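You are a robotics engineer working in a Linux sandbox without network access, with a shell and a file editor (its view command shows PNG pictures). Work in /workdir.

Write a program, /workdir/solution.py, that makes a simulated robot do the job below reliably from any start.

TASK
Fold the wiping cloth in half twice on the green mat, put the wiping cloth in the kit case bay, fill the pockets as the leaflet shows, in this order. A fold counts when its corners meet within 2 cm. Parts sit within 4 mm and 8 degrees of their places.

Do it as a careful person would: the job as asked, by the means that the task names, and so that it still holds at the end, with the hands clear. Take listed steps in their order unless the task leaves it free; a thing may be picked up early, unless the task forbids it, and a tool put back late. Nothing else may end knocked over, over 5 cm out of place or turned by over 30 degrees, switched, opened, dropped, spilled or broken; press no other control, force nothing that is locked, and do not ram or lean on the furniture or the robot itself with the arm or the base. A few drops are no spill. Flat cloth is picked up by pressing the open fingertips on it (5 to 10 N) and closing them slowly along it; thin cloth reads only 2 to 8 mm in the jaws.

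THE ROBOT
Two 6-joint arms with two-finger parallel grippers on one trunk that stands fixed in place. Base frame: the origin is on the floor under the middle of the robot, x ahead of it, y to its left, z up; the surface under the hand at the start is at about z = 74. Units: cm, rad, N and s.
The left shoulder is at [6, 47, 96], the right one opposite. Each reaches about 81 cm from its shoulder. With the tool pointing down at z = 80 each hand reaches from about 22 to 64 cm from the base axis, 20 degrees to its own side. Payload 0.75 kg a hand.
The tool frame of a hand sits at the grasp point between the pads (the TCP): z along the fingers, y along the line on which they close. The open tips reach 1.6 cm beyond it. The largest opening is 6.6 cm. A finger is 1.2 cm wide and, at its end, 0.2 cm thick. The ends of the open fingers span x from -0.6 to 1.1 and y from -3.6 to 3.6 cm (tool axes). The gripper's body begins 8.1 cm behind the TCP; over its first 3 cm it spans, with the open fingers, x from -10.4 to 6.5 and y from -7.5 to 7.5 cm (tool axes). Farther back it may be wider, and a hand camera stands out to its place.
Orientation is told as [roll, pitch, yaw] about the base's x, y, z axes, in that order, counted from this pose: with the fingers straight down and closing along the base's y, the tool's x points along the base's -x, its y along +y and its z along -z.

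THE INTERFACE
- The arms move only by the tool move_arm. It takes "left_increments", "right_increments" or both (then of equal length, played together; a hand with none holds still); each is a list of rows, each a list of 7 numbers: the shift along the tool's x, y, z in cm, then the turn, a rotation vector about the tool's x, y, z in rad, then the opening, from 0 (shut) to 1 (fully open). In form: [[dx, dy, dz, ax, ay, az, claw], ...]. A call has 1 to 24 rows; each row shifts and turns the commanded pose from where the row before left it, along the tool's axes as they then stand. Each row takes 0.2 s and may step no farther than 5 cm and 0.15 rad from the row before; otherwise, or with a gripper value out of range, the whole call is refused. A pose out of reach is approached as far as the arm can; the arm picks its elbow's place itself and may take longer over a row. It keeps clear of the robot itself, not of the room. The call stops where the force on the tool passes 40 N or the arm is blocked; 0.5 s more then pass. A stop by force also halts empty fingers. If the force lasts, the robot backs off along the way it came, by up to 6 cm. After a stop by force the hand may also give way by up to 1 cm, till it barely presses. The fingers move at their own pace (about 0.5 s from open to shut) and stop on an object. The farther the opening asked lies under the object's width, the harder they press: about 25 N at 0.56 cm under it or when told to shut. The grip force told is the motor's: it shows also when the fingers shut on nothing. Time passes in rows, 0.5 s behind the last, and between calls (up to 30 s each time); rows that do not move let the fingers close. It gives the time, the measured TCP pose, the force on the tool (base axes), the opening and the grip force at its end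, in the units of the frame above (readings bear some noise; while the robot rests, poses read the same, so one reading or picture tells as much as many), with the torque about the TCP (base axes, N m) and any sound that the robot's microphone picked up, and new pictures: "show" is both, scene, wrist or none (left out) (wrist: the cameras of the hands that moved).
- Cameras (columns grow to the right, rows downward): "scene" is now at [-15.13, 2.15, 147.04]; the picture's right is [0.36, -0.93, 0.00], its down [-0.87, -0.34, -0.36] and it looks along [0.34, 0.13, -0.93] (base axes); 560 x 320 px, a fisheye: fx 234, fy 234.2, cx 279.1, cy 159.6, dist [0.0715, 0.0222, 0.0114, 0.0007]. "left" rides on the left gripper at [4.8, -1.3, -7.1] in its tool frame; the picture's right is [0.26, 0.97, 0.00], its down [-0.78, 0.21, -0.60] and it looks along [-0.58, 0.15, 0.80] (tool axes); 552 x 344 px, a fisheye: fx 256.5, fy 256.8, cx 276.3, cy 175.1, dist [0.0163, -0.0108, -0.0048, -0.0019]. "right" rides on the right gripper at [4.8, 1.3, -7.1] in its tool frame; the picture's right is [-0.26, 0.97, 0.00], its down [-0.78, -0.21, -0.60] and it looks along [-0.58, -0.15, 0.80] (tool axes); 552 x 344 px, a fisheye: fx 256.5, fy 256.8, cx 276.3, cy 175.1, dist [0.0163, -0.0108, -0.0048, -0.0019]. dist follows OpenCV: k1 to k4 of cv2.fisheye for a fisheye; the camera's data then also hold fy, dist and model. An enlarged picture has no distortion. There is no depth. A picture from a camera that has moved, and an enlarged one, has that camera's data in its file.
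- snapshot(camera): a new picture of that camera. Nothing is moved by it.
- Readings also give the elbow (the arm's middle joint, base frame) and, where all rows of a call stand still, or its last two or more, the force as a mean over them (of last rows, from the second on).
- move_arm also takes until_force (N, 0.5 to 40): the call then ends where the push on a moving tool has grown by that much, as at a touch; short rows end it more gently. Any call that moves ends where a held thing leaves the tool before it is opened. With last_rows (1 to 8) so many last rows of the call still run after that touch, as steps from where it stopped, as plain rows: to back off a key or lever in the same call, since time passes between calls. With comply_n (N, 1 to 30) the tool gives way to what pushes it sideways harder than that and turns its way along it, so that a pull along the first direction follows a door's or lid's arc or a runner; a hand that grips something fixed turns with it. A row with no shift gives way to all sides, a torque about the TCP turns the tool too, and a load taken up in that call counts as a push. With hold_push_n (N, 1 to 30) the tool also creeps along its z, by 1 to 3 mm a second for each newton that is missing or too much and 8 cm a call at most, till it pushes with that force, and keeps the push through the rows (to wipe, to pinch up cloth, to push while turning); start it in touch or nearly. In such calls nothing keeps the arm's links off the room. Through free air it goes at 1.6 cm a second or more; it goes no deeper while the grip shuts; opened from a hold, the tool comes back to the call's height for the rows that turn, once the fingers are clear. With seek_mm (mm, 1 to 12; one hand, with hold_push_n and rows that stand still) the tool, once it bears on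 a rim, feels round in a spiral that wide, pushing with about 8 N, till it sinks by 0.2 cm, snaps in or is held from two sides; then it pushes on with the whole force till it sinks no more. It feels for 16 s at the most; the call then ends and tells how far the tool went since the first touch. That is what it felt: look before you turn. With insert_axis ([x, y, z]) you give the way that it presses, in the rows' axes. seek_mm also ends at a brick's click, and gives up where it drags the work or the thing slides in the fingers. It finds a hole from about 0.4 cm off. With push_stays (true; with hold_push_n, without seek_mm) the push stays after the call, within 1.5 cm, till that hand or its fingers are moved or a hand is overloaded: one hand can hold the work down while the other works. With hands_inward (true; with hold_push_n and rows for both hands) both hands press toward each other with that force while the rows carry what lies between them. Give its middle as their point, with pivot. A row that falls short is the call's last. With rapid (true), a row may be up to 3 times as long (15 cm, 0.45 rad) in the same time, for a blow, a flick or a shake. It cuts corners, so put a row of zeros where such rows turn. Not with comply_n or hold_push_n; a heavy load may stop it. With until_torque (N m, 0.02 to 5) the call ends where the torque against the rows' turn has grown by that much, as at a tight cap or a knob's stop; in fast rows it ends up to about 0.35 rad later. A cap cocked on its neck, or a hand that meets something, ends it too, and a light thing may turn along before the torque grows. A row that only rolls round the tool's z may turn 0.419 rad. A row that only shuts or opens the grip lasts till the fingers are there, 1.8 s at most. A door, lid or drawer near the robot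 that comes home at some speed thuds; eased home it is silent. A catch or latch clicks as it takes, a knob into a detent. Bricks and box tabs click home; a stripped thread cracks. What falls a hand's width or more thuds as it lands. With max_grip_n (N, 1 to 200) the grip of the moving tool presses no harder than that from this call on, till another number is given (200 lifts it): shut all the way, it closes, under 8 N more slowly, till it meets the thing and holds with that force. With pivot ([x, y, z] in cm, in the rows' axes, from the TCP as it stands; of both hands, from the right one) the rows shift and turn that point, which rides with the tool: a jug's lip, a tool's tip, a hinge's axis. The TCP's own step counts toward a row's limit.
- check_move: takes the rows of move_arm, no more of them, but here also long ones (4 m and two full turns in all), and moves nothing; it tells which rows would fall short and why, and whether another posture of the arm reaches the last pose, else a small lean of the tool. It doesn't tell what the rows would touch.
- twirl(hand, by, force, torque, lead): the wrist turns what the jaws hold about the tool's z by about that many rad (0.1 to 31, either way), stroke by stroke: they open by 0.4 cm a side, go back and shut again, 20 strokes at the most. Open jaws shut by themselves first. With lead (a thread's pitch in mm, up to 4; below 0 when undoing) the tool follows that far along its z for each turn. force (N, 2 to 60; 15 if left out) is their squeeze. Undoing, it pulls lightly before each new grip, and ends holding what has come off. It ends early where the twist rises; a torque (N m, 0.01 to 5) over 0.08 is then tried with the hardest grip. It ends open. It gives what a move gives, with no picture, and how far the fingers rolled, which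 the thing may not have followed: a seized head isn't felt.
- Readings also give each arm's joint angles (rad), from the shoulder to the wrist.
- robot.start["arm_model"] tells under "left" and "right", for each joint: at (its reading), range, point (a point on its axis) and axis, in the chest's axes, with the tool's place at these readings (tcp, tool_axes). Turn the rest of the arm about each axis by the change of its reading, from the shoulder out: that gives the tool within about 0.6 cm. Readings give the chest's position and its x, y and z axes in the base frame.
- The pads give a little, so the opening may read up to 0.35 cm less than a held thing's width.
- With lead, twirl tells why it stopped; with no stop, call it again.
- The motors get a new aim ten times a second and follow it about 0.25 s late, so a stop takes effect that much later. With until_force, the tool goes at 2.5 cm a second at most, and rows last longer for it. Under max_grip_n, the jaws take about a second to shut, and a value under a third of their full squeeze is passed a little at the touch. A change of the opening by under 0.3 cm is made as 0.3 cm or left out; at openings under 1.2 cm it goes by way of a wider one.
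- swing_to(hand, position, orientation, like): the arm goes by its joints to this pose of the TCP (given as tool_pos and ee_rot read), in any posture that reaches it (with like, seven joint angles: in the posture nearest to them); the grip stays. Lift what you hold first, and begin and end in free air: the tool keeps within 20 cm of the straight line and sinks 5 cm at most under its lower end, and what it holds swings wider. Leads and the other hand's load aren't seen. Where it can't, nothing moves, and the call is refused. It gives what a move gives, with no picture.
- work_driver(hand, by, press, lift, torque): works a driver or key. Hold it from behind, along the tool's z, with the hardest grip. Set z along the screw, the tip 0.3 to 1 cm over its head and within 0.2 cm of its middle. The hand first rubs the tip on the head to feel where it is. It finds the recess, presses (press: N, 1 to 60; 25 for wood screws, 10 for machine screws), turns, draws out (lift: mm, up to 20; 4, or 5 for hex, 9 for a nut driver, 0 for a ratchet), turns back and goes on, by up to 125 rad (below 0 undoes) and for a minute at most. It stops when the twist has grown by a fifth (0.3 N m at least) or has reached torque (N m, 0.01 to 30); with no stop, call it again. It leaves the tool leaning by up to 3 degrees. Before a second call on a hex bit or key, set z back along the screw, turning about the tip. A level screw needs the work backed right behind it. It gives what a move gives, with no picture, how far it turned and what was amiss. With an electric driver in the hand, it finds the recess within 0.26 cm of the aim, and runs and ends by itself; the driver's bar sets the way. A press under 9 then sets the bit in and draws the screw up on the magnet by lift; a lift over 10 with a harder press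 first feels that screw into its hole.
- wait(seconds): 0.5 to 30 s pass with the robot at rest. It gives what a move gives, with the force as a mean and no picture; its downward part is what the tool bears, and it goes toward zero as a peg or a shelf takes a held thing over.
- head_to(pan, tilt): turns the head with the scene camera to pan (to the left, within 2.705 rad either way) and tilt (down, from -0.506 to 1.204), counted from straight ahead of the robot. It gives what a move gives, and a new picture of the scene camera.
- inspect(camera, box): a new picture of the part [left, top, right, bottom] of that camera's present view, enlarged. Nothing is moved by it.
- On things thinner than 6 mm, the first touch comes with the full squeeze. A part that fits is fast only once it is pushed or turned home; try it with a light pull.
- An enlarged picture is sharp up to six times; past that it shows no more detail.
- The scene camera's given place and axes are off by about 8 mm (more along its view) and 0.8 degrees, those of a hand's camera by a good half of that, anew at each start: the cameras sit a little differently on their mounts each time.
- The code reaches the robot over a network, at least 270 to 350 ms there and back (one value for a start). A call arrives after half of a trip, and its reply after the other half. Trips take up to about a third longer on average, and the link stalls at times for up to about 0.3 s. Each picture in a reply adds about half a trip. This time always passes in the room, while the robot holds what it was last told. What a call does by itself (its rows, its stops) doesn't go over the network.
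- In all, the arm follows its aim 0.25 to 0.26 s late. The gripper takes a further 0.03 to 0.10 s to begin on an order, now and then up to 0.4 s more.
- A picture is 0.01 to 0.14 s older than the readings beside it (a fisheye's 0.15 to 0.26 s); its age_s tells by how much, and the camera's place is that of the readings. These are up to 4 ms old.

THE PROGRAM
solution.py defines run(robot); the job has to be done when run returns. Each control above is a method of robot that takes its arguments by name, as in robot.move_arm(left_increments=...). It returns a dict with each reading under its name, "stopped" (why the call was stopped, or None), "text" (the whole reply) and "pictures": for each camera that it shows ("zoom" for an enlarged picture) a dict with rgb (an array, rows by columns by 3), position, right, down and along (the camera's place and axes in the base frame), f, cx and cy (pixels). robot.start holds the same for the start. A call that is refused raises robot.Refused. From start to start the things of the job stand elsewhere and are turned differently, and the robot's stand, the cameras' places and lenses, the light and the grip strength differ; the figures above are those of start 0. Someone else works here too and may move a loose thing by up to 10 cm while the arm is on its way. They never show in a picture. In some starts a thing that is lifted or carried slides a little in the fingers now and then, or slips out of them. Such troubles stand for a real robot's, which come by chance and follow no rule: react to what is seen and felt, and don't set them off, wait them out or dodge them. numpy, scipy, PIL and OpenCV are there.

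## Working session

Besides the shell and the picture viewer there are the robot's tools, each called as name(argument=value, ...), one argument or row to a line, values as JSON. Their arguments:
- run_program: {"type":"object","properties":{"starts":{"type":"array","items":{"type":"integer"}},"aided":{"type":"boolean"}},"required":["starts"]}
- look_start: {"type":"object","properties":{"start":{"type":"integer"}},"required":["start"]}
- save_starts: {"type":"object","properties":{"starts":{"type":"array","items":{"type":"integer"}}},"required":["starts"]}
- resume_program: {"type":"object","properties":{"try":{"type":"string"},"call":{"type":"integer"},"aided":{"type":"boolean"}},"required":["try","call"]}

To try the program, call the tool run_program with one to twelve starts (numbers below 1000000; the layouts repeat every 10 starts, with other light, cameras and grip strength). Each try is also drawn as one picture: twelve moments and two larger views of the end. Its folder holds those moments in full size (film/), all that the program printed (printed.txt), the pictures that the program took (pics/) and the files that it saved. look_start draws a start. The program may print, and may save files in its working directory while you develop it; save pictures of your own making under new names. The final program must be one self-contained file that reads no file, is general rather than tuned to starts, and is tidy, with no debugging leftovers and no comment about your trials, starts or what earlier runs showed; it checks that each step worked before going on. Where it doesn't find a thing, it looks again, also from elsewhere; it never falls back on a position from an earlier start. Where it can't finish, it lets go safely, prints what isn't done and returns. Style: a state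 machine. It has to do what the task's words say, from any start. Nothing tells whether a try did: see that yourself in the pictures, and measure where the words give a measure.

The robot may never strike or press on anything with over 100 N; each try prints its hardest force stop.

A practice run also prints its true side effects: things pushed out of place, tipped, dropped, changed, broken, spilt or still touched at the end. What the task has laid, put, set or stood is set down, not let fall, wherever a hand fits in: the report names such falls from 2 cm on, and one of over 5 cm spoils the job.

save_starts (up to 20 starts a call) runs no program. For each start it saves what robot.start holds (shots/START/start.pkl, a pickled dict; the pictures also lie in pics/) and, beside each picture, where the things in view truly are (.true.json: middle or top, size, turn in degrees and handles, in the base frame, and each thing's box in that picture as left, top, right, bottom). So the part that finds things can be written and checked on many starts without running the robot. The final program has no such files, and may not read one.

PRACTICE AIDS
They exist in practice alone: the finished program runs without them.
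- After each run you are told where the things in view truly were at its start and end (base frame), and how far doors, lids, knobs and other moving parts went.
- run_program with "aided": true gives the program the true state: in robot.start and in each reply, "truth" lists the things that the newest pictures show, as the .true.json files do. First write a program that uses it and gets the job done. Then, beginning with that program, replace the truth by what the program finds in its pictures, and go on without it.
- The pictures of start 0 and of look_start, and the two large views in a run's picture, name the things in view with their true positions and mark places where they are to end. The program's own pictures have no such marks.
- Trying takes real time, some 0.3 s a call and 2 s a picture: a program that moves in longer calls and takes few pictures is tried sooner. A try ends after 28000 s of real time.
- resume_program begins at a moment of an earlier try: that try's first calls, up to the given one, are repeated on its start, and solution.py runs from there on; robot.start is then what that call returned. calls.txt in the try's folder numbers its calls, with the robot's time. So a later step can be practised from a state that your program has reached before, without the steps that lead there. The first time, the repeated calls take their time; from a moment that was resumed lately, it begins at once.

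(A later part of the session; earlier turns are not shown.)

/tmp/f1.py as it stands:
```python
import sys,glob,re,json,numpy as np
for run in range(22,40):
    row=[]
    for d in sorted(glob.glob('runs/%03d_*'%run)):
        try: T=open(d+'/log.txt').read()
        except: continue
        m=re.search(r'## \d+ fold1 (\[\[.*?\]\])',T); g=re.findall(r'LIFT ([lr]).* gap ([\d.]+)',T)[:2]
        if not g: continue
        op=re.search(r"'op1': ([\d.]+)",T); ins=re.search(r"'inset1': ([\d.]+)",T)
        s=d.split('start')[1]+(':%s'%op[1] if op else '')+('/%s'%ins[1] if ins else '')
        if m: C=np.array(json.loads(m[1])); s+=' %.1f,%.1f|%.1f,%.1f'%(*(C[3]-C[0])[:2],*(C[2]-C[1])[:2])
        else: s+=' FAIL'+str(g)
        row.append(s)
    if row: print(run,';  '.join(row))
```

```bash
cd /workdir; ls; cat src/40_cloth.py
```

```text
__pycache__
dev
pics
runs
shots
solution.py
src
start0
view


# ---------------------------------------------------------------- seeing the cloth

class Cloth:
    """The cloth's outline as the scene camera shows it."""

    STEP = 0.15

    def __init__(self, rig, centre, span=50.0, height=0.2, width=None, yaw=0.0):
        self.view = rig.zoom(rectangle(at(centre, TABLE), yaw, span, width or span))
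        grid = level_grid(at(centre, TABLE + height), yaw, span, width or span, self.STEP)
        mask = sample(yellow_mask(self.view).astype(np.float32), self.view.project(grid)) > 0.5
        labels, _ = ndimage.label(ndimage.binary_opening(mask, iterations=2))
        areas = np.bincount(labels.ravel()) * self.STEP ** 2
        self.points = grid[(labels > 0) & (areas[labels] >= min(25, areas[1:].max(initial=0)))] * [1, 1, 0]
        self.area = len(self.points) * self.STEP ** 2
        if self.area < 8:
            raise Trouble("the cloth is not in view")
        middle, sides, angle = cv2.minAreaRect(self.points[:, :2].astype(np.float32))
        self.centre = at(middle, 0)
        self.length, self.width = max(sides), min(sides)
        self.yaw = np.radians(angle) + (np.pi / 2 if sides[1] > sides[0] else 0)

    def axis(self, direction):
        """The direction along the cloth's sides that is nearest to this one."""
        return toward(heading(direction) + wrap(self.yaw - heading(direction), np.pi / 2))

    def corner(self, direction):
        return self.points[np.argmax(self.points @ direction)]

    def edge(self, point, direction):
        """Where the line through this point leaves the cloth in this direction."""
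        offsets = self.points - point
        return point + direction * (offsets[abs(offsets @ left_of(direction)) < 0.6] @ direction).max()


# ---------------------------------------------------------------- handling cloth

def park(rig, arms=None):
    rig.move({arm: [arm.upright([34, 33 * arm.side, 98], -0.9 * arm.side)] for arm in arms or rig.arms})


def withdraw(rig, arms):
    """Takes the hands up and outward, then out of the scene camera's way."""
    rig.move({arm: [arm.reaching(at(arm.tip + [1, 4 * arm.side, 0], 90), arm.pose.R)] for arm in arms})
    park(rig, arms)


def press_on(rig, goals, opening, force, plumb=False):
    """Lowers the fingertips onto the cloth and presses them on it."""
    for height, step in ((6, 3.0), (2.2, 2.0), (1.2, 0.5), (0.4, 0.4)):
        rig.move({arm: [raised(goal, height)] for arm, goal in goals.items()}, step, still=1, opening=opening)
    push = dict(hold_push_n=force, **(downward(goals) if plumb else {}))
    rig.grip(goals, [opening] * 8, **push)
    return push


def closing_gaps(opening, last=0.0):
    return [*np.linspace(opening, 1.3, int((opening - 1.3) / 0.45) + 1), last, last, last]


def pinch(rig, plans, force, plumb=False):
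    """Presses the open fingers on the cloth and closes them along it, by each arm's (pose, opening) steps."""
    opening = next(iter(plans.values()))[0][1]
    push = press_on(rig, {arm: plan[0][0] for arm, plan in plans.items()}, opening, force, plumb)
    for _ in range(4):
        if rig.follow(plans, **push):
            break
        plans = {arm: plan[min(sum(gap > arm.gap for _, gap in plan[1:]), len(plan) - 3):]
                 for arm, plan in plans.items()}


def edge_pinch_plan(edge, inward, R, opening, thickness, most, margin=0.9, last=0.0):
    """Steps in which one finger stays on the cloth while the other sweeps its edge in along the mat."""
    pinned = at(edge, TABLE) + inward * (opening - margin)
    plan = []
    for gap in closing_gaps(opening, last):
        angle = min(np.arcsin(min(thickness / max(gap, 1.3), 1)), most)
        height = (max(gap, 0.5) / 2 + 0.2) * np.sin(angle) + 0.5 * abs(R[2, 0])
        plan.append((tipped(pinned - inward * gap / 2 * np.cos(angle) + UP * height, tilt(inward, angle) @ R), gap))
    return plan


def across(arm, tips, closing, least=0.0, facing=1):
    """The tool's turn with a level closing line, leaned inward about that line as far as the reach needs."""
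    inward = left_of(closing) * -np.sign(left_of(closing)[1]) * arm.side
    R = rz(heading(inward * facing)) @ TOOL_DOWN
    return tilt(inward, arm.lean_for([tip + UP * height for tip in tips for height in (0, 5)], R, inward, least)) @ R


def let_go(rig, shifts, openings):
    """Opens the fingers step by step, each hand shifting by half of its opening along its direction."""
    rig.play({arm: [(direction * step / 2, STILL, opening) for step, opening in zip(np.diff([0, *openings]), openings)]
              for arm, direction in shifts.items()})


def slide(rig, holds, centre, goal, angle, thickness, stretch=0.04):
    """Slides the cloth under a shut fingertip of each hand, turning it about its centre."""
    steps = np.linspace(0, 1, int(max(abs(angle) * 12, norm((goal - centre)[:2])) / 1.2) + 3)
    plans = {}
    for arm, hold in holds.items():
        tips = [at(centre + (goal - centre) * t + rz(angle * t) @ (hold - centre) * (1 + stretch * min(1, 4 * t)),
                   TABLE + thickness) for t in steps]
        out = toward(arm.bearing(tips[-1]))
        turns = [rz(arm.bearing(tips[-1]) + angle * (t - 1) * OPT['spin'] - 0.8) @ TOOL_DOWN for t in steps]
        lean = arm.lean_for(tips, turns[-1], out)
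        plans[arm] = [(tipped(tip, tilt(out, max(lean * t, arm.lean_for([tip], R, out))) @ R), 0.0) for t, tip, R in zip(steps, tips, turns)]
        plans[arm] += plans[arm][-1:]
    press_on(rig, {arm: plan[0][0] for arm, plan in plans.items()}, 0.0, 4)
    rig.follow(plans, hold_push_n=4)
    rig.move({arm: [raised(arm.pose, 10)] for arm in holds}, step=2)
    withdraw(rig, holds)


def downward(arms):
    """The option that makes the hands press straight down, however they lean."""
    return dict(insert_axis=[float(v) for v in unit(sum(arm.aim.T @ -UP for arm in arms))])


def frame_of(cloth):
    """The middle of the cloth's corners, the direction of its sides that run ahead, and their length."""
    ahead = cloth.axis(AHEAD)
    corners = np.array([cloth.corner(ahead * a + left_of(ahead) * b) for a, b in ((1, 1), (1, -1), (-1, -1), (-1, 1))])
    sides = corners[:2] - corners[:1:-1]
    if cloth.width > 0.8 * cloth.length:
        return corners.mean(0), unit(unit(corners[:2] - corners[2:]).sum(0)), norm(corners - corners.mean(0)).mean() * np.sqrt(2)
    return corners.mean(0), unit(sides.sum(0)), norm(sides).mean()


def laying_path(drop, low, drag=3):
    """Stations (way back, height, share of the final lean) that lay down a cloth hanging by this much."""
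    return [(0, drop + 0.9, 0), (2 + drag, drop - 2.4, 0.2), (drop / 2 + drag, drop / 2, 0.7),
            (drop + drag - 2, low + 1.5, 1), (drop + drag, low, 1)]


def pinch_plan(spot, R, opening=4.4):
    return [(tipped(at(spot, TABLE + 0.15 + 0.5 * abs(R[2, 0])), R), gap) for gap in closing_gaps(opening)]


def fold_by_hanging(rig, cloth, goal):
    """Lifts the cloth by the middle of its sides, so that its halves hang together, and lays it down so."""
    centre, ahead, length = frame_of(cloth)
    offsets = {arm: left_of(ahead) * arm.side * (length / 2 - 1.9) for arm in rig.arms}
    turns = {arm: tilt(-ahead, OPT['bias']) @ across(arm, [at(centre + offsets[arm] + ahead, TABLE)], ahead) for arm in rig.arms}
    pinch(rig, {arm: pinch_plan(centre + offsets[arm], turns[arm], OPT['op1']) for arm in rig.arms}, OPT['f1'], True)

    def go(*stations, **options):
        rig.move({arm: [arm.reaching(at(point + rz(-heading(ahead) * turned) @ offsets[arm] * 0.99, TABLE + height),
                                     tilt(AHEAD, lean * 0.4) @ rz(-heading(ahead) * turned) @ turns[arm])
                        for point, height, turned, lean in stations] for arm in rig.arms}, **options)

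    go((centre, 7, 0, 0), step=1.5, still=1)
    state(rig, 'LIFT')
    if min(arm.gap for arm in rig.arms) < 0.1:
        return False
    drop = length / 2 - 1.7
    begin = goal + AHEAD * 11.25
    end = begin - AHEAD * (drop + 3)
    go((centre, drop + 4, 0, 0), step=2)
    go(*[(centre + (begin - centre) * t, drop + 4, t, 0) for t in (0.25, 0.5, 0.75, 1)], step=2, still=3)
    go(*[(begin - AHEAD * back, height, 1, lean) for back, height, lean in laying_path(drop, 1.1)], step=1.2, still=1)
    let_go(rig, {arm: -AHEAD for arm in rig.arms}, (1.5, 2.6, 2.6))
    go((end - AHEAD * 3.2, 2.6, 1, 1), (end - AHEAD * 4.2, 10, 1, 1), step=1.2)
    withdraw(rig, rig.arms)
    return True


def flat_hand(tip, inward, roll, gap, most=1.05):
    """The pose that lies as flat as the table lets it, with the lower fingertip (or the shut tips) at this point."""
    body = np.array([[x, y, -8.1 - TIP] for x in (-10.4, 6.5) for y in (-7.5, 7.5)])
    for lean in np.arange(most, 0, -0.02):
        R = tilt(inward, lean) @ rz(heading(-left_of(inward)) + roll) @ TOOL_DOWN
        middle = tip + R[:, 1] * np.sign(R[2, 1]) * gap / 2
        if (middle + body @ R.T)[:, 2].min() > TABLE + 0.9:
            return tipped(middle, R)


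def side_middle(cloth, ahead, out):
    """The point of the strip's side that lies midway between its ends, and the length between those ends."""
    ends = np.array([cloth.corner(out + ahead * way) for way in (1, -1)])
    return np.mean([cloth.edge(ends.mean(0) + ahead * way, out) for way in (-4, 4)], 0), norm(ends[0] - ends[1])


def push_up_ruck(rig, spot, ahead):
    """Pushes the strip's halves toward each other under a fingertip each, so that both layers rise between them."""
    plans = {}
    for arm in rig.arms:
        tips = [at(spot + (ahead * half - left_of(ahead) * 0.4) * arm.side, TABLE + 0.5)
                for half in [*np.linspace(4.5, OPT['base'], 8), OPT['base'], OPT['base']]]
        R = across(arm, tips, ahead, 0.66, -1)
        plans[arm] = [(tipped(tip, R), 0.0) for tip in tips]
    rig.move({arm: [arm.upright([36, 28 * arm.side, 98], 0.3 * arm.side)] for arm in rig.arms}, opening=0)
    rig.move({arm: [Pose(plan[0][0].p + [0, 5 * arm.side, 12], plan[0][0].R)] for arm, plan in plans.items()})
    rig.follow(plans, **press_on(rig, {arm: plan[0][0] for arm, plan in plans.items()}, 0.0, 4, True))
    rig.move({arm: [Pose(arm.pose.p + UP * 8 + ahead * arm.side * 1.5, arm.pose.R)] for arm in plans}, step=2)
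    rig.move({arm: [arm.upright([36, 30 * arm.side, 97], 0.3 * arm.side)] for arm in rig.arms})
    park(rig)


def raise_arch(rig, spot, ahead):
    """Pushes the strip's end in under a fingertip of the left hand, so that both layers arch up, and holds it there."""
    tips = [at(spot + ahead * way, TABLE + 0.5) for way in [*np.linspace(0, OPT['push'], 9), OPT['push']]]
    R = across(rig.left, tips, ahead, 0.7)
    plan = [(tipped(tip, R), 0.0) for tip in tips]
    rig.move({rig.left: [raised(plan[0][0], 12)]}, opening=0)
    push = press_on(rig, {rig.left: plan[0][0]}, 0.0, 4, True)
    rig.follow({rig.left: plan}, **push, push_stays=True)


def grip_arch(rig, mouth, goal, inward, opening=5.0):
    """Slips a finger of the right hand into the arch, runs it along under the edge to the goal, and shuts."""
    arm = rig.right
    pose = lambda point, height=0.2, gap=opening: flat_hand(at(point, TABLE + height), inward, 0.0, gap)
    rig.move({arm: [tipped(at(mouth - inward * 10, 90), tilt(inward, 0.75) @ TOOL_DOWN), pose(mouth - inward * 3, 8)]}, opening=opening)
    for height, step in ((2.2, 2.0), (1.1, 0.5), (0.3, 0.4)):
        rig.move({arm: [raised(pose(mouth - inward * 1.5), height)]}, step, still=1)
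    down = dict(hold_push_n=3, **downward([arm]))
    rig.grip([arm], [opening] * 5, **down)
    look(rig, 'arch', mouth, 20); rig.snapshot(arm)
    inside, goal = mouth + inward * OPT['under'], goal + inward * OPT['under']
    rig.follow({arm: [(pose(point), opening) for point in [*np.linspace(mouth - inward * 1.5, inside, 9), inside]]}, **down)
    if norm(goal - inside) > 0.1:
        look(rig, 'under', mouth, 20); rig.snapshot(arm)
        way = unit(goal - inside)
        rig.move({arm: [pose(goal - way * 1.5, OPT['run'])]}, step=0.7, still=1)
        rig.move({arm: [pose(goal, OPT['run'])]}, step=0.4, still=1)
        look(rig, 'run', goal, 36); rig.snapshot(arm)
    rig.follow({arm: [(pose(goal, 0.2 + OPT['rise'] * (1 - gap / opening), gap), gap) for gap in closing_gaps(opening)]})
    C = look(rig, 'shut', goal + inward * 3, 36); note('tip', (arm.tip - goal).round(1), 'mid', (arm.tip - C.mean(0)).round(1), arm.gap)


def fold_strip(rig, cloth, begin):
    """Lifts the strip by the middle of its sides and lays it down doubled. Its open side is on the right."""
    left, right = rig.arms
    ahead = cloth.axis(AHEAD)
    aside = left_of(ahead)
    mouth, length = side_middle(cloth, ahead, -aside)
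    width = (side_middle(cloth, ahead, aside)[0] - mouth) @ aside
    if OPT['order'] == 'R':
        push_up_ruck(rig, mouth + aside * 4.5 - ahead * 0.8, ahead)
        cloth = Cloth(rig, cloth.centre, 40); tell(rig, 'ruck')
        mouth, now = side_middle(cloth, ahead, -aside)
        grip_arch(rig, mouth, mouth, aside)
    else:
        raise_arch(rig, cloth.corner(-ahead - aside) + ahead * 2 + aside * OPT['inset'], ahead)
        cloth = Cloth(rig, cloth.centre, 40); C = tell(rig, 'ruck')
        corner, now = cloth.corner(-ahead - aside), side_middle(cloth, ahead, -aside)[1]
        note('corner', corner, 'pin', left.tip - corner)
        mouth = cloth.edge(at(left.tip, 0) + ahead * 3.1, -aside)
        grip_arch(rig, mouth, cloth.edge(corner + aside * 3 + ahead * (length / 2 - 0.4), -aside), aside)
        rig.play({arm: [(-ahead * (length - now - 0.6) / 5, STILL, 0.0)] * 5 for arm in rig.arms})
        rig.move({left: [Pose(left.pose.p + UP * 4 + aside, left.pose.R), Pose(left.pose.p + UP * 10 + aside * 12, left.pose.R)]}, step=2)
        park(rig, [left])
    cloth = Cloth(rig, cloth.centre, 40); C = tell(rig, 'spine')
    middle, back = side_middle(cloth, ahead, aside)
    spot = middle - aside * OPT['spine']
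    note('length', round(length, 1), round(now, 1), round(back, 1), 'width', round(width, 1), 'spot', spot, 'tip', right.tip, 'to', norm(C - right.tip).round(1))
    R = tilt(-ahead, OPT['bias']) @ across(left, [at(spot, TABLE)], ahead, 0.3)
    pinch(rig, {left: pinch_plan(spot, R, OPT['op2'])}, 7, True)
    span = (width - OPT['spine'] - OPT['under']) * OPT['taut']
    drop = length / 2 - 2.2
    centre = (left.tip + right.tip) / 2

    def go(*stations, **options):
        paths = {arm: [] for arm in rig.arms}
        for point, height, share in stations:
            tip = at(point, TABLE + height)
            paths[left].append(left.reaching(tip + LEFT * span / 2, tilt(AHEAD, share * 0.1) @ rz(-heading(ahead)) @ R))
            paths[right].append(flat_hand(tip - LEFT * span / 2 + UP * OPT['low'] * share, LEFT, share * OPT['roll'], 0.0, 1.3))
        rig.move(paths, **options)

    go((centre, 7, 0), step=1.5, still=1)
    state(rig, 'LIFT'); look(rig, 'lift2', centre, 36)
    if min(arm.gap for arm in rig.arms) < 0.1:
        return False
    go((centre, drop + 4, 0), (begin, drop + 4, 0), step=2, still=3)
    C = look(rig, 'hang', begin + AHEAD * 8, 40); note('hang', *[arm.tip for arm in rig.arms])
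    path = [(begin - AHEAD * back, height, share) for back, height, share in laying_path(drop, 1.2, OPT['drag'])]
    go(*path[:3], step=1.2, still=1); look(rig, 'half2', begin - AHEAD * 6, 30)
    go(*path[3:], step=1.2, still=1)
    end = at((left.tip + right.tip) / 2, 0) + AHEAD * 7
    look(rig, 'laid2', end, 30); note('laid', *[arm.tip for arm in rig.arms])
    let_go(rig, {right: -AHEAD * OPT['give']}, (1.5, 2.6, 2.6))
    held = right.pose
    rig.move({right: [Pose(held.p - held.R[:, 2] * 5, held.R), Pose(held.p - held.R[:, 2] * 7 + UP * 6, held.R)]}, step=1.0)
    look(rig, 'out2', end, 30)
    let_go(rig, {left: -AHEAD}, (1.5, 2.6, 2.6))
    held = left.pose
    rig.move({left: [Pose(held.p - AHEAD * 2 + UP * 1.5, held.R), Pose(held.p - AHEAD * 3 + UP * 9, held.R)]}, step=1.2)
    withdraw(rig, rig.arms)
    return True


def twist(rig, centre, goal, angle):
    """Turns and shifts the folded cloth under the open fingertips of the nearer hand."""
    arm = rig.left if centre[1] + goal[1] > 0 else rig.right
    steps = np.linspace(0, 1, int(max(abs(angle) / 0.1, norm((goal - centre)[:2]))) + 3)
    plan = []
    for t in [*steps, 1]:
        tip = at(centre + (goal - centre) * t, TABLE + 0.7)
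        R = rz(arm.bearing(goal) + angle * (t - 0.5)) @ TOOL_DOWN
        out = unit(at(R[:, 0], 0)) * np.sign(R[:, 0] @ (tip - arm.shoulder))
        plan.append((tipped(tip, tilt(out, arm.lean_for([tip], R, out)) @ R), FULL_GAP))
    rig.move({arm: [raised(plan[0][0], 14)]}, opening=FULL_GAP)
    press_on(rig, {arm: plan[0][0]}, FULL_GAP, 5)
    rig.follow({arm: plan}, hold_push_n=5)
    rig.move({arm: [raised(arm.pose, 10)]}, step=2)
    withdraw(rig, [arm])


def shovel(rig, edge, out):
    """Slips a finger of the right hand under the cloth's edge, while the left hand holds the cloth down, and shuts."""
    arm = rig.right
    spot = at(edge - out * OPT['pin'], TABLE + 0.7)
    pin = tipped(spot, across(rig.left, [spot], left_of(out), 0.68))

    def pose(depth, height, gap=FULL_GAP, aside=0.0):
        lean = 0.8 + (OPT['ramp'] - 0.8) * gap / FULL_GAP
        lower = out * np.cos(lean) - UP * np.sin(lean)
        return tipped(at(edge - out * depth + left_of(out) * aside, TABLE + height) - lower * (gap / 2 + 0.2),
                      tilt(-out, lean) @ rz(heading(left_of(out))) @ TOOL_DOWN)

    rig.move({rig.left: [raised(pin, 12)]}, opening=0)
    push = press_on(rig, {rig.left: pin}, 0.0, 5, True)
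    rig.grip([rig.left], [0.0] * 2, **push, push_stays=True)
    rig.move({arm: [arm.reaching(at(edge + out * 10, 90), tilt(-out, 0.65) @ rz(heading(left_of(out))) @ TOOL_DOWN), pose(-2, 8)]}, opening=FULL_GAP)
    for height, step in ((2.2, 2.0), (1.2, 0.5), (0.3, 0.4)):
        rig.move({arm: [pose(-1.5, height)]}, step, still=1)
    down = dict(hold_push_n=OPT['down'], insert_axis=[float(v) for v in arm.aim.T @ -UP])
    rig.grip([arm], [FULL_GAP] * 6, **down)
    low = lambda: rz(-heading(-out)) @ (arm.tip + arm.pose.R[:, 1] * -np.sign(arm.pose.R[2, 1]) * (arm.gap / 2 + 0.2) - edge)
    note('down', low(), arm.force); look(rig, 'down3', edge, 20)
    depths = np.linspace(-1.5, OPT['under'], 13)
    rig.follow({arm: [(pose(depth, 0, aside=OPT['saw'] * np.sin(k * np.pi / 3)), FULL_GAP) for k, depth in enumerate(depths)] + [(pose(depths[-1], 0), FULL_GAP)]}, **down)
    note('under', low()); look(rig, 'under3', edge, 20); rig.snapshot(arm)
    depth = low()[0]
    rig.follow({arm: [(pose(depth, 0.1 * (FULL_GAP - gap), gap), gap) for gap in closing_gaps(FULL_GAP)]})
    note('shut', low(), arm.gap); look(rig, 'shut3', edge, 20)
    rig.move({rig.left: [raised(rig.left.pose, 5), Pose(rig.left.pose.p + UP * 8 - out * 6, rig.left.pose.R)]}, step=2)


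def draw_into_bay(rig, cloth, bay, entry, half):
    """Takes the folded cloth by its spine and draws it over the case's rim, so that it never hangs."""
    arm = rig.right
    out = cloth.axis(entry)
    edge = cloth.edge(cloth.centre, out)
    R = rz(heading(left_of(out))) @ TOOL_DOWN
    shovel(rig, edge, out)
    withdraw(rig, [rig.left])
    hold = at(arm.tip, 0)
    depth = 2.0
    line = at(bay, 0)
    rim, end = line - entry * half, line + entry * (min(half - 0.6, 9.3) - depth)
    angle = wrap(heading(entry) - heading(out))

    def pose(point, height, turned=1, lead=0.7):
        return arm.reaching(at(point, TABLE + height), rz(angle * turned) @ tilt(out, -lead) @ R)

    rig.move({arm: [pose(hold + out * 1.0, 4, 0, 0.78)]}, step=1, still=1)
    state(rig, 'LIFT', [arm]); look(rig, 'lift3', hold - out * 4, 30)
    lead = 0.35
    high = 9.0
    rig.move({arm: [pose(rim - entry * 13, 6.5), pose(rim - entry * 5, high)]}, step=1.2, still=1)
    rig.settle({arm: pose(rim - entry * 5, high)}, 0.5); look(rig, 'rim3', rim - entry * 8, 36)
    rig.move({arm: [pose(rim + entry * 3, high), pose(rim + entry * 8, high - 2)]}, step=1.2, still=1); look(rig, 'half3', rim, 36)
    rig.move({arm: [pose(end - entry * 3, 4.3, 1, lead), pose(end, 3.0, 1, lead)]}, step=1.2, still=1); look(rig, 'in3', bay, 36)
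    rig.move({arm: [pose(end, 1.7, 1, lead)]}, step=1, still=1)
    let_go(rig, {arm: STILL}, (1.8, 2.8, 2.8))
    rig.move({arm: [pose(end + entry * 1.8, 6, 1, lead), pose(end + entry * 1.8, 14, 1, lead)]}, step=1.2)
    rig.move({arm: [arm.upright([25, -55, 102], 0)]})
```

```bash
cd /workdir; cat dev/base.py dev/f1.py dev/spy.py
```

```text
OPT={}
def survey(rig):
    rig.move({a:[a.upright([30,45*a.side,106],0)] for a in rig.arms})
    rig.aim_head(0,0.8)
    sc=rig.zoom(rectangle(np.array([46,4,74.]),0,56,62)); mat=find_mat(sc); V=[]
    for dx,dy,z,yaw,lean in ((-14,16,100,0,0),(-16,16,89,0,0),(-6,16,92,.7,.55),(0,17,92,2.6,0),(0,26,97,2.0,0),(-14,17,89,1.5,0)):
        rig.move({a:[a.upright(at(mat,z)+[dx,dy*a.side,0],-yaw*a.side,lean)] for a in rig.arms},still=3)
        V+=[(a,rig.snapshot(a)) for a in rig.arms]
    mat,ag=calibrate_arms(rig,mat,V); ag2=calibrate_scene(rig,mat,sc)
    note('mat',mat*[1,1,57.3],ag,ag2,'rise',rig.left.rise,'dq',*[np.degrees(a.error[6:]) for a in rig.arms])
    pickle.dump((mat,rig.scene_error,[(a.error,a.rise) for a in rig.arms]),open('cal.pkl','wb'))
    return mat
def spread(C):
    D=norm(C[:,None]-C[None]); E=norm((C[:,None]-C[None])[...,:2])
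    return 'pairs %s diag %s xy %.1f'%(np.array([D[0,3],D[1,2],D[0,1],D[2,3]]).round(1),np.array([D[0,2],D[1,3]]).round(1),E.max())
def tell(rig,tag):
    t=TRUTH['wiping cloth']; C=np.array(t['own_corners'])
    note('##',len(rig.robot.log),tag,t['own_corners'],t['lies_open'],t['top_z'],spread(C)); return C
def look(rig,tag,c,w=40):
    rig.zoom(rectangle(at(c,75),0,w,w)); return tell(rig,tag)
def rel(C,yaw=0): return ((C-at(C.mean(0),74))@rz(yaw)).round(1).tolist()
def true_bay():
    B=np.array(TRUTH['kit case bay']['top']); k=(B-TRUTH['kit case']['centre'])*[1,1,0]; ax=unit(left_of(k))
    to=min([ax,-ax,unit(k),-unit(k)],key=lambda x:abs(wrap(heading(x)+1.571))); return B,to,12.2 if abs(to@ax)>.5 else 9.7
def first(rig,mat,Y):
    park(rig); c=Cloth(rig,mat,54); tell(rig,'start'); note('seen',c.centre,c.length,c.width,c.area)
    goal=np.array([42.,(Y+c.centre[1])/2,0])
    if not fold_by_hanging(rig,c,goal): return
    c=Cloth(rig,goal,44); C=tell(rig,'fold1'); note('MISS1',(C[3]-C[0])[:2].round(1),(C[2]-C[1])[:2].round(1))
    y=c.axis(LEFT); x=-left_of(y); goal=np.array([OPT['X'],Y,0])
    slide(rig,{a:c.centre+y*a.side*OPT['arm']+x*a.side*OPT['leadin'] for a in rig.arms},c.centre,goal,-heading(y)-OPT['over'],.3)
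    c=Cloth(rig,goal,44); C=tell(rig,'turned'); note('MISS1',(C[3]-C[0])[:2].round(1),(C[2]-C[1])[:2].round(1),'len',norm(C[0]-C[1]).round(1),norm(C[2]-C[3]).round(1),heading(c.axis(AHEAD)).round(2))
    return c
def second(rig,c,mat):
    p=np.array([38.,c.centre[1],0])
    if not fold_strip(rig,c,p+AHEAD*(6.5+OPT['drag'])): return
    c=Cloth(rig,p,32,.4); C=tell(rig,'fold2'); note('MISS2',rel(C),spread(C)); return c if c.length<21 else None
def third(rig,c):
    B,to,half=true_bay(); goal=at(B-to*(half+26.3),0)
    goal+=left_of(to)*(np.clip(goal[0],35,47)-goal[0])
    twist(rig,c.centre,goal,wrap(heading(to)-heading(c.axis(-AHEAD))))
    c=Cloth(rig,goal,32,.4); C=tell(rig,'twisted'); note('MISST',rel(C,heading(to)),spread(C),wrap(heading(to)-heading(c.axis(to))).round(2),(c.centre-goal).round(1))
    B,to,half=true_bay()
    draw_into_bay(rig,c,B,to,half); C=look(rig,'bay',B,36); note('MISS3',rel(C,heading(to)),spread(C),TRUTH['wiping cloth']['lies_open'],'case',(true_bay()[0]-B).round(1))
def main(robot):
    rig=Rig(robot); mat=survey(rig); v=NO//10%100%12; Y=[12,5,5,6,6,5,6,10,5,5][NO%10]
    F=dict(order='SSR'[v%3],inset=[2.8,3.8][v%3%2],push=[3,4][v//3%2],run=[.3,1.2][v//6],drag=[5.5,8][v%2],low=[.4,1.2][v//2%2],give=[1,0][v//4%2])
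    T=dict(pin=5,under=2.8,saw=0,ramp=1.05,down=3)
    OPT.update(F,**T,spin=1,arm=12,leadin=2,spine=1.5,f1=7,op1=4.4,op2=4.4,X=42.8,over=.1,bias=.01,base=2.8,taut=1.0,roll=1.45,rise=1.3); note('VAR',F)
    c=first(rig,mat,Y); c=c and second(rig,c,mat)


import os, pickle, time, traceback
np.set_printoptions(precision=2, suppress=True, linewidth=220)
_out = []
def note(*a):
    if not _out: _out.append(open('log.txt', 'w', buffering=1))
    print(*a, file=_out[0])
TRUTH = {}
NO = int(os.getcwd().split('start')[-1].split('_')[0]) if 'start' in os.getcwd() else 0
class Spy:
    def __init__(s, robot):
        s._r = robot; s.start = robot.start; s.Refused = robot.Refused; s.log = []; s._upd(robot.start); s.t0 = time.time()
        pickle.dump(robot.start, open('start.pkl', 'wb'))
    def _upd(s, r):
        for t in r.get('truth') or []: TRUTH[t['name']] = t
    def __getattr__(s, name):
        def f(**kw):
            t = time.time(); r = getattr(s._r, name)(**kw); s._upd(r)
            s.log.append(dict(n=len(s.log) + 1, name=name, kw=kw, wall=time.time() - t, r={k: v for k, v in r.items() if k != 'pictures'},
                              pics={c: {a: b for a, b in p.items() if a != 'rgb'} for c, p in (r.get('pictures') or {}).items()}))
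            if r.get('stopped') or 'out of reach' in r['text']:
                note('   !!', len(s.log), name, r.get('stopped'), [l for l in r['text'].split('\n') if 'out of reach' in l])
            return r
        return f
    def save(s): pickle.dump(s.log, open('log.pkl', 'wb'))
def state(rig, tag, arms=None):
    for a in arms or rig.arms:
        P = a.pose
        note(len(rig.robot.log), tag, a.name[0], P.p, 'tilt', np.degrees(P.R[:2, 2]).round(1), 'F', a.force, 'Tx %.2f' % (P.R.T @ a.torque)[0], 'gap', a.gap, a.squeeze)
def run(robot):
    spy = Spy(robot)
    try: main(spy)
    except Exception: note(traceback.format_exc()); print(traceback.format_exc()[-600:])
    finally: spy.save(); note('wall', time.time() - spy.t0)
```

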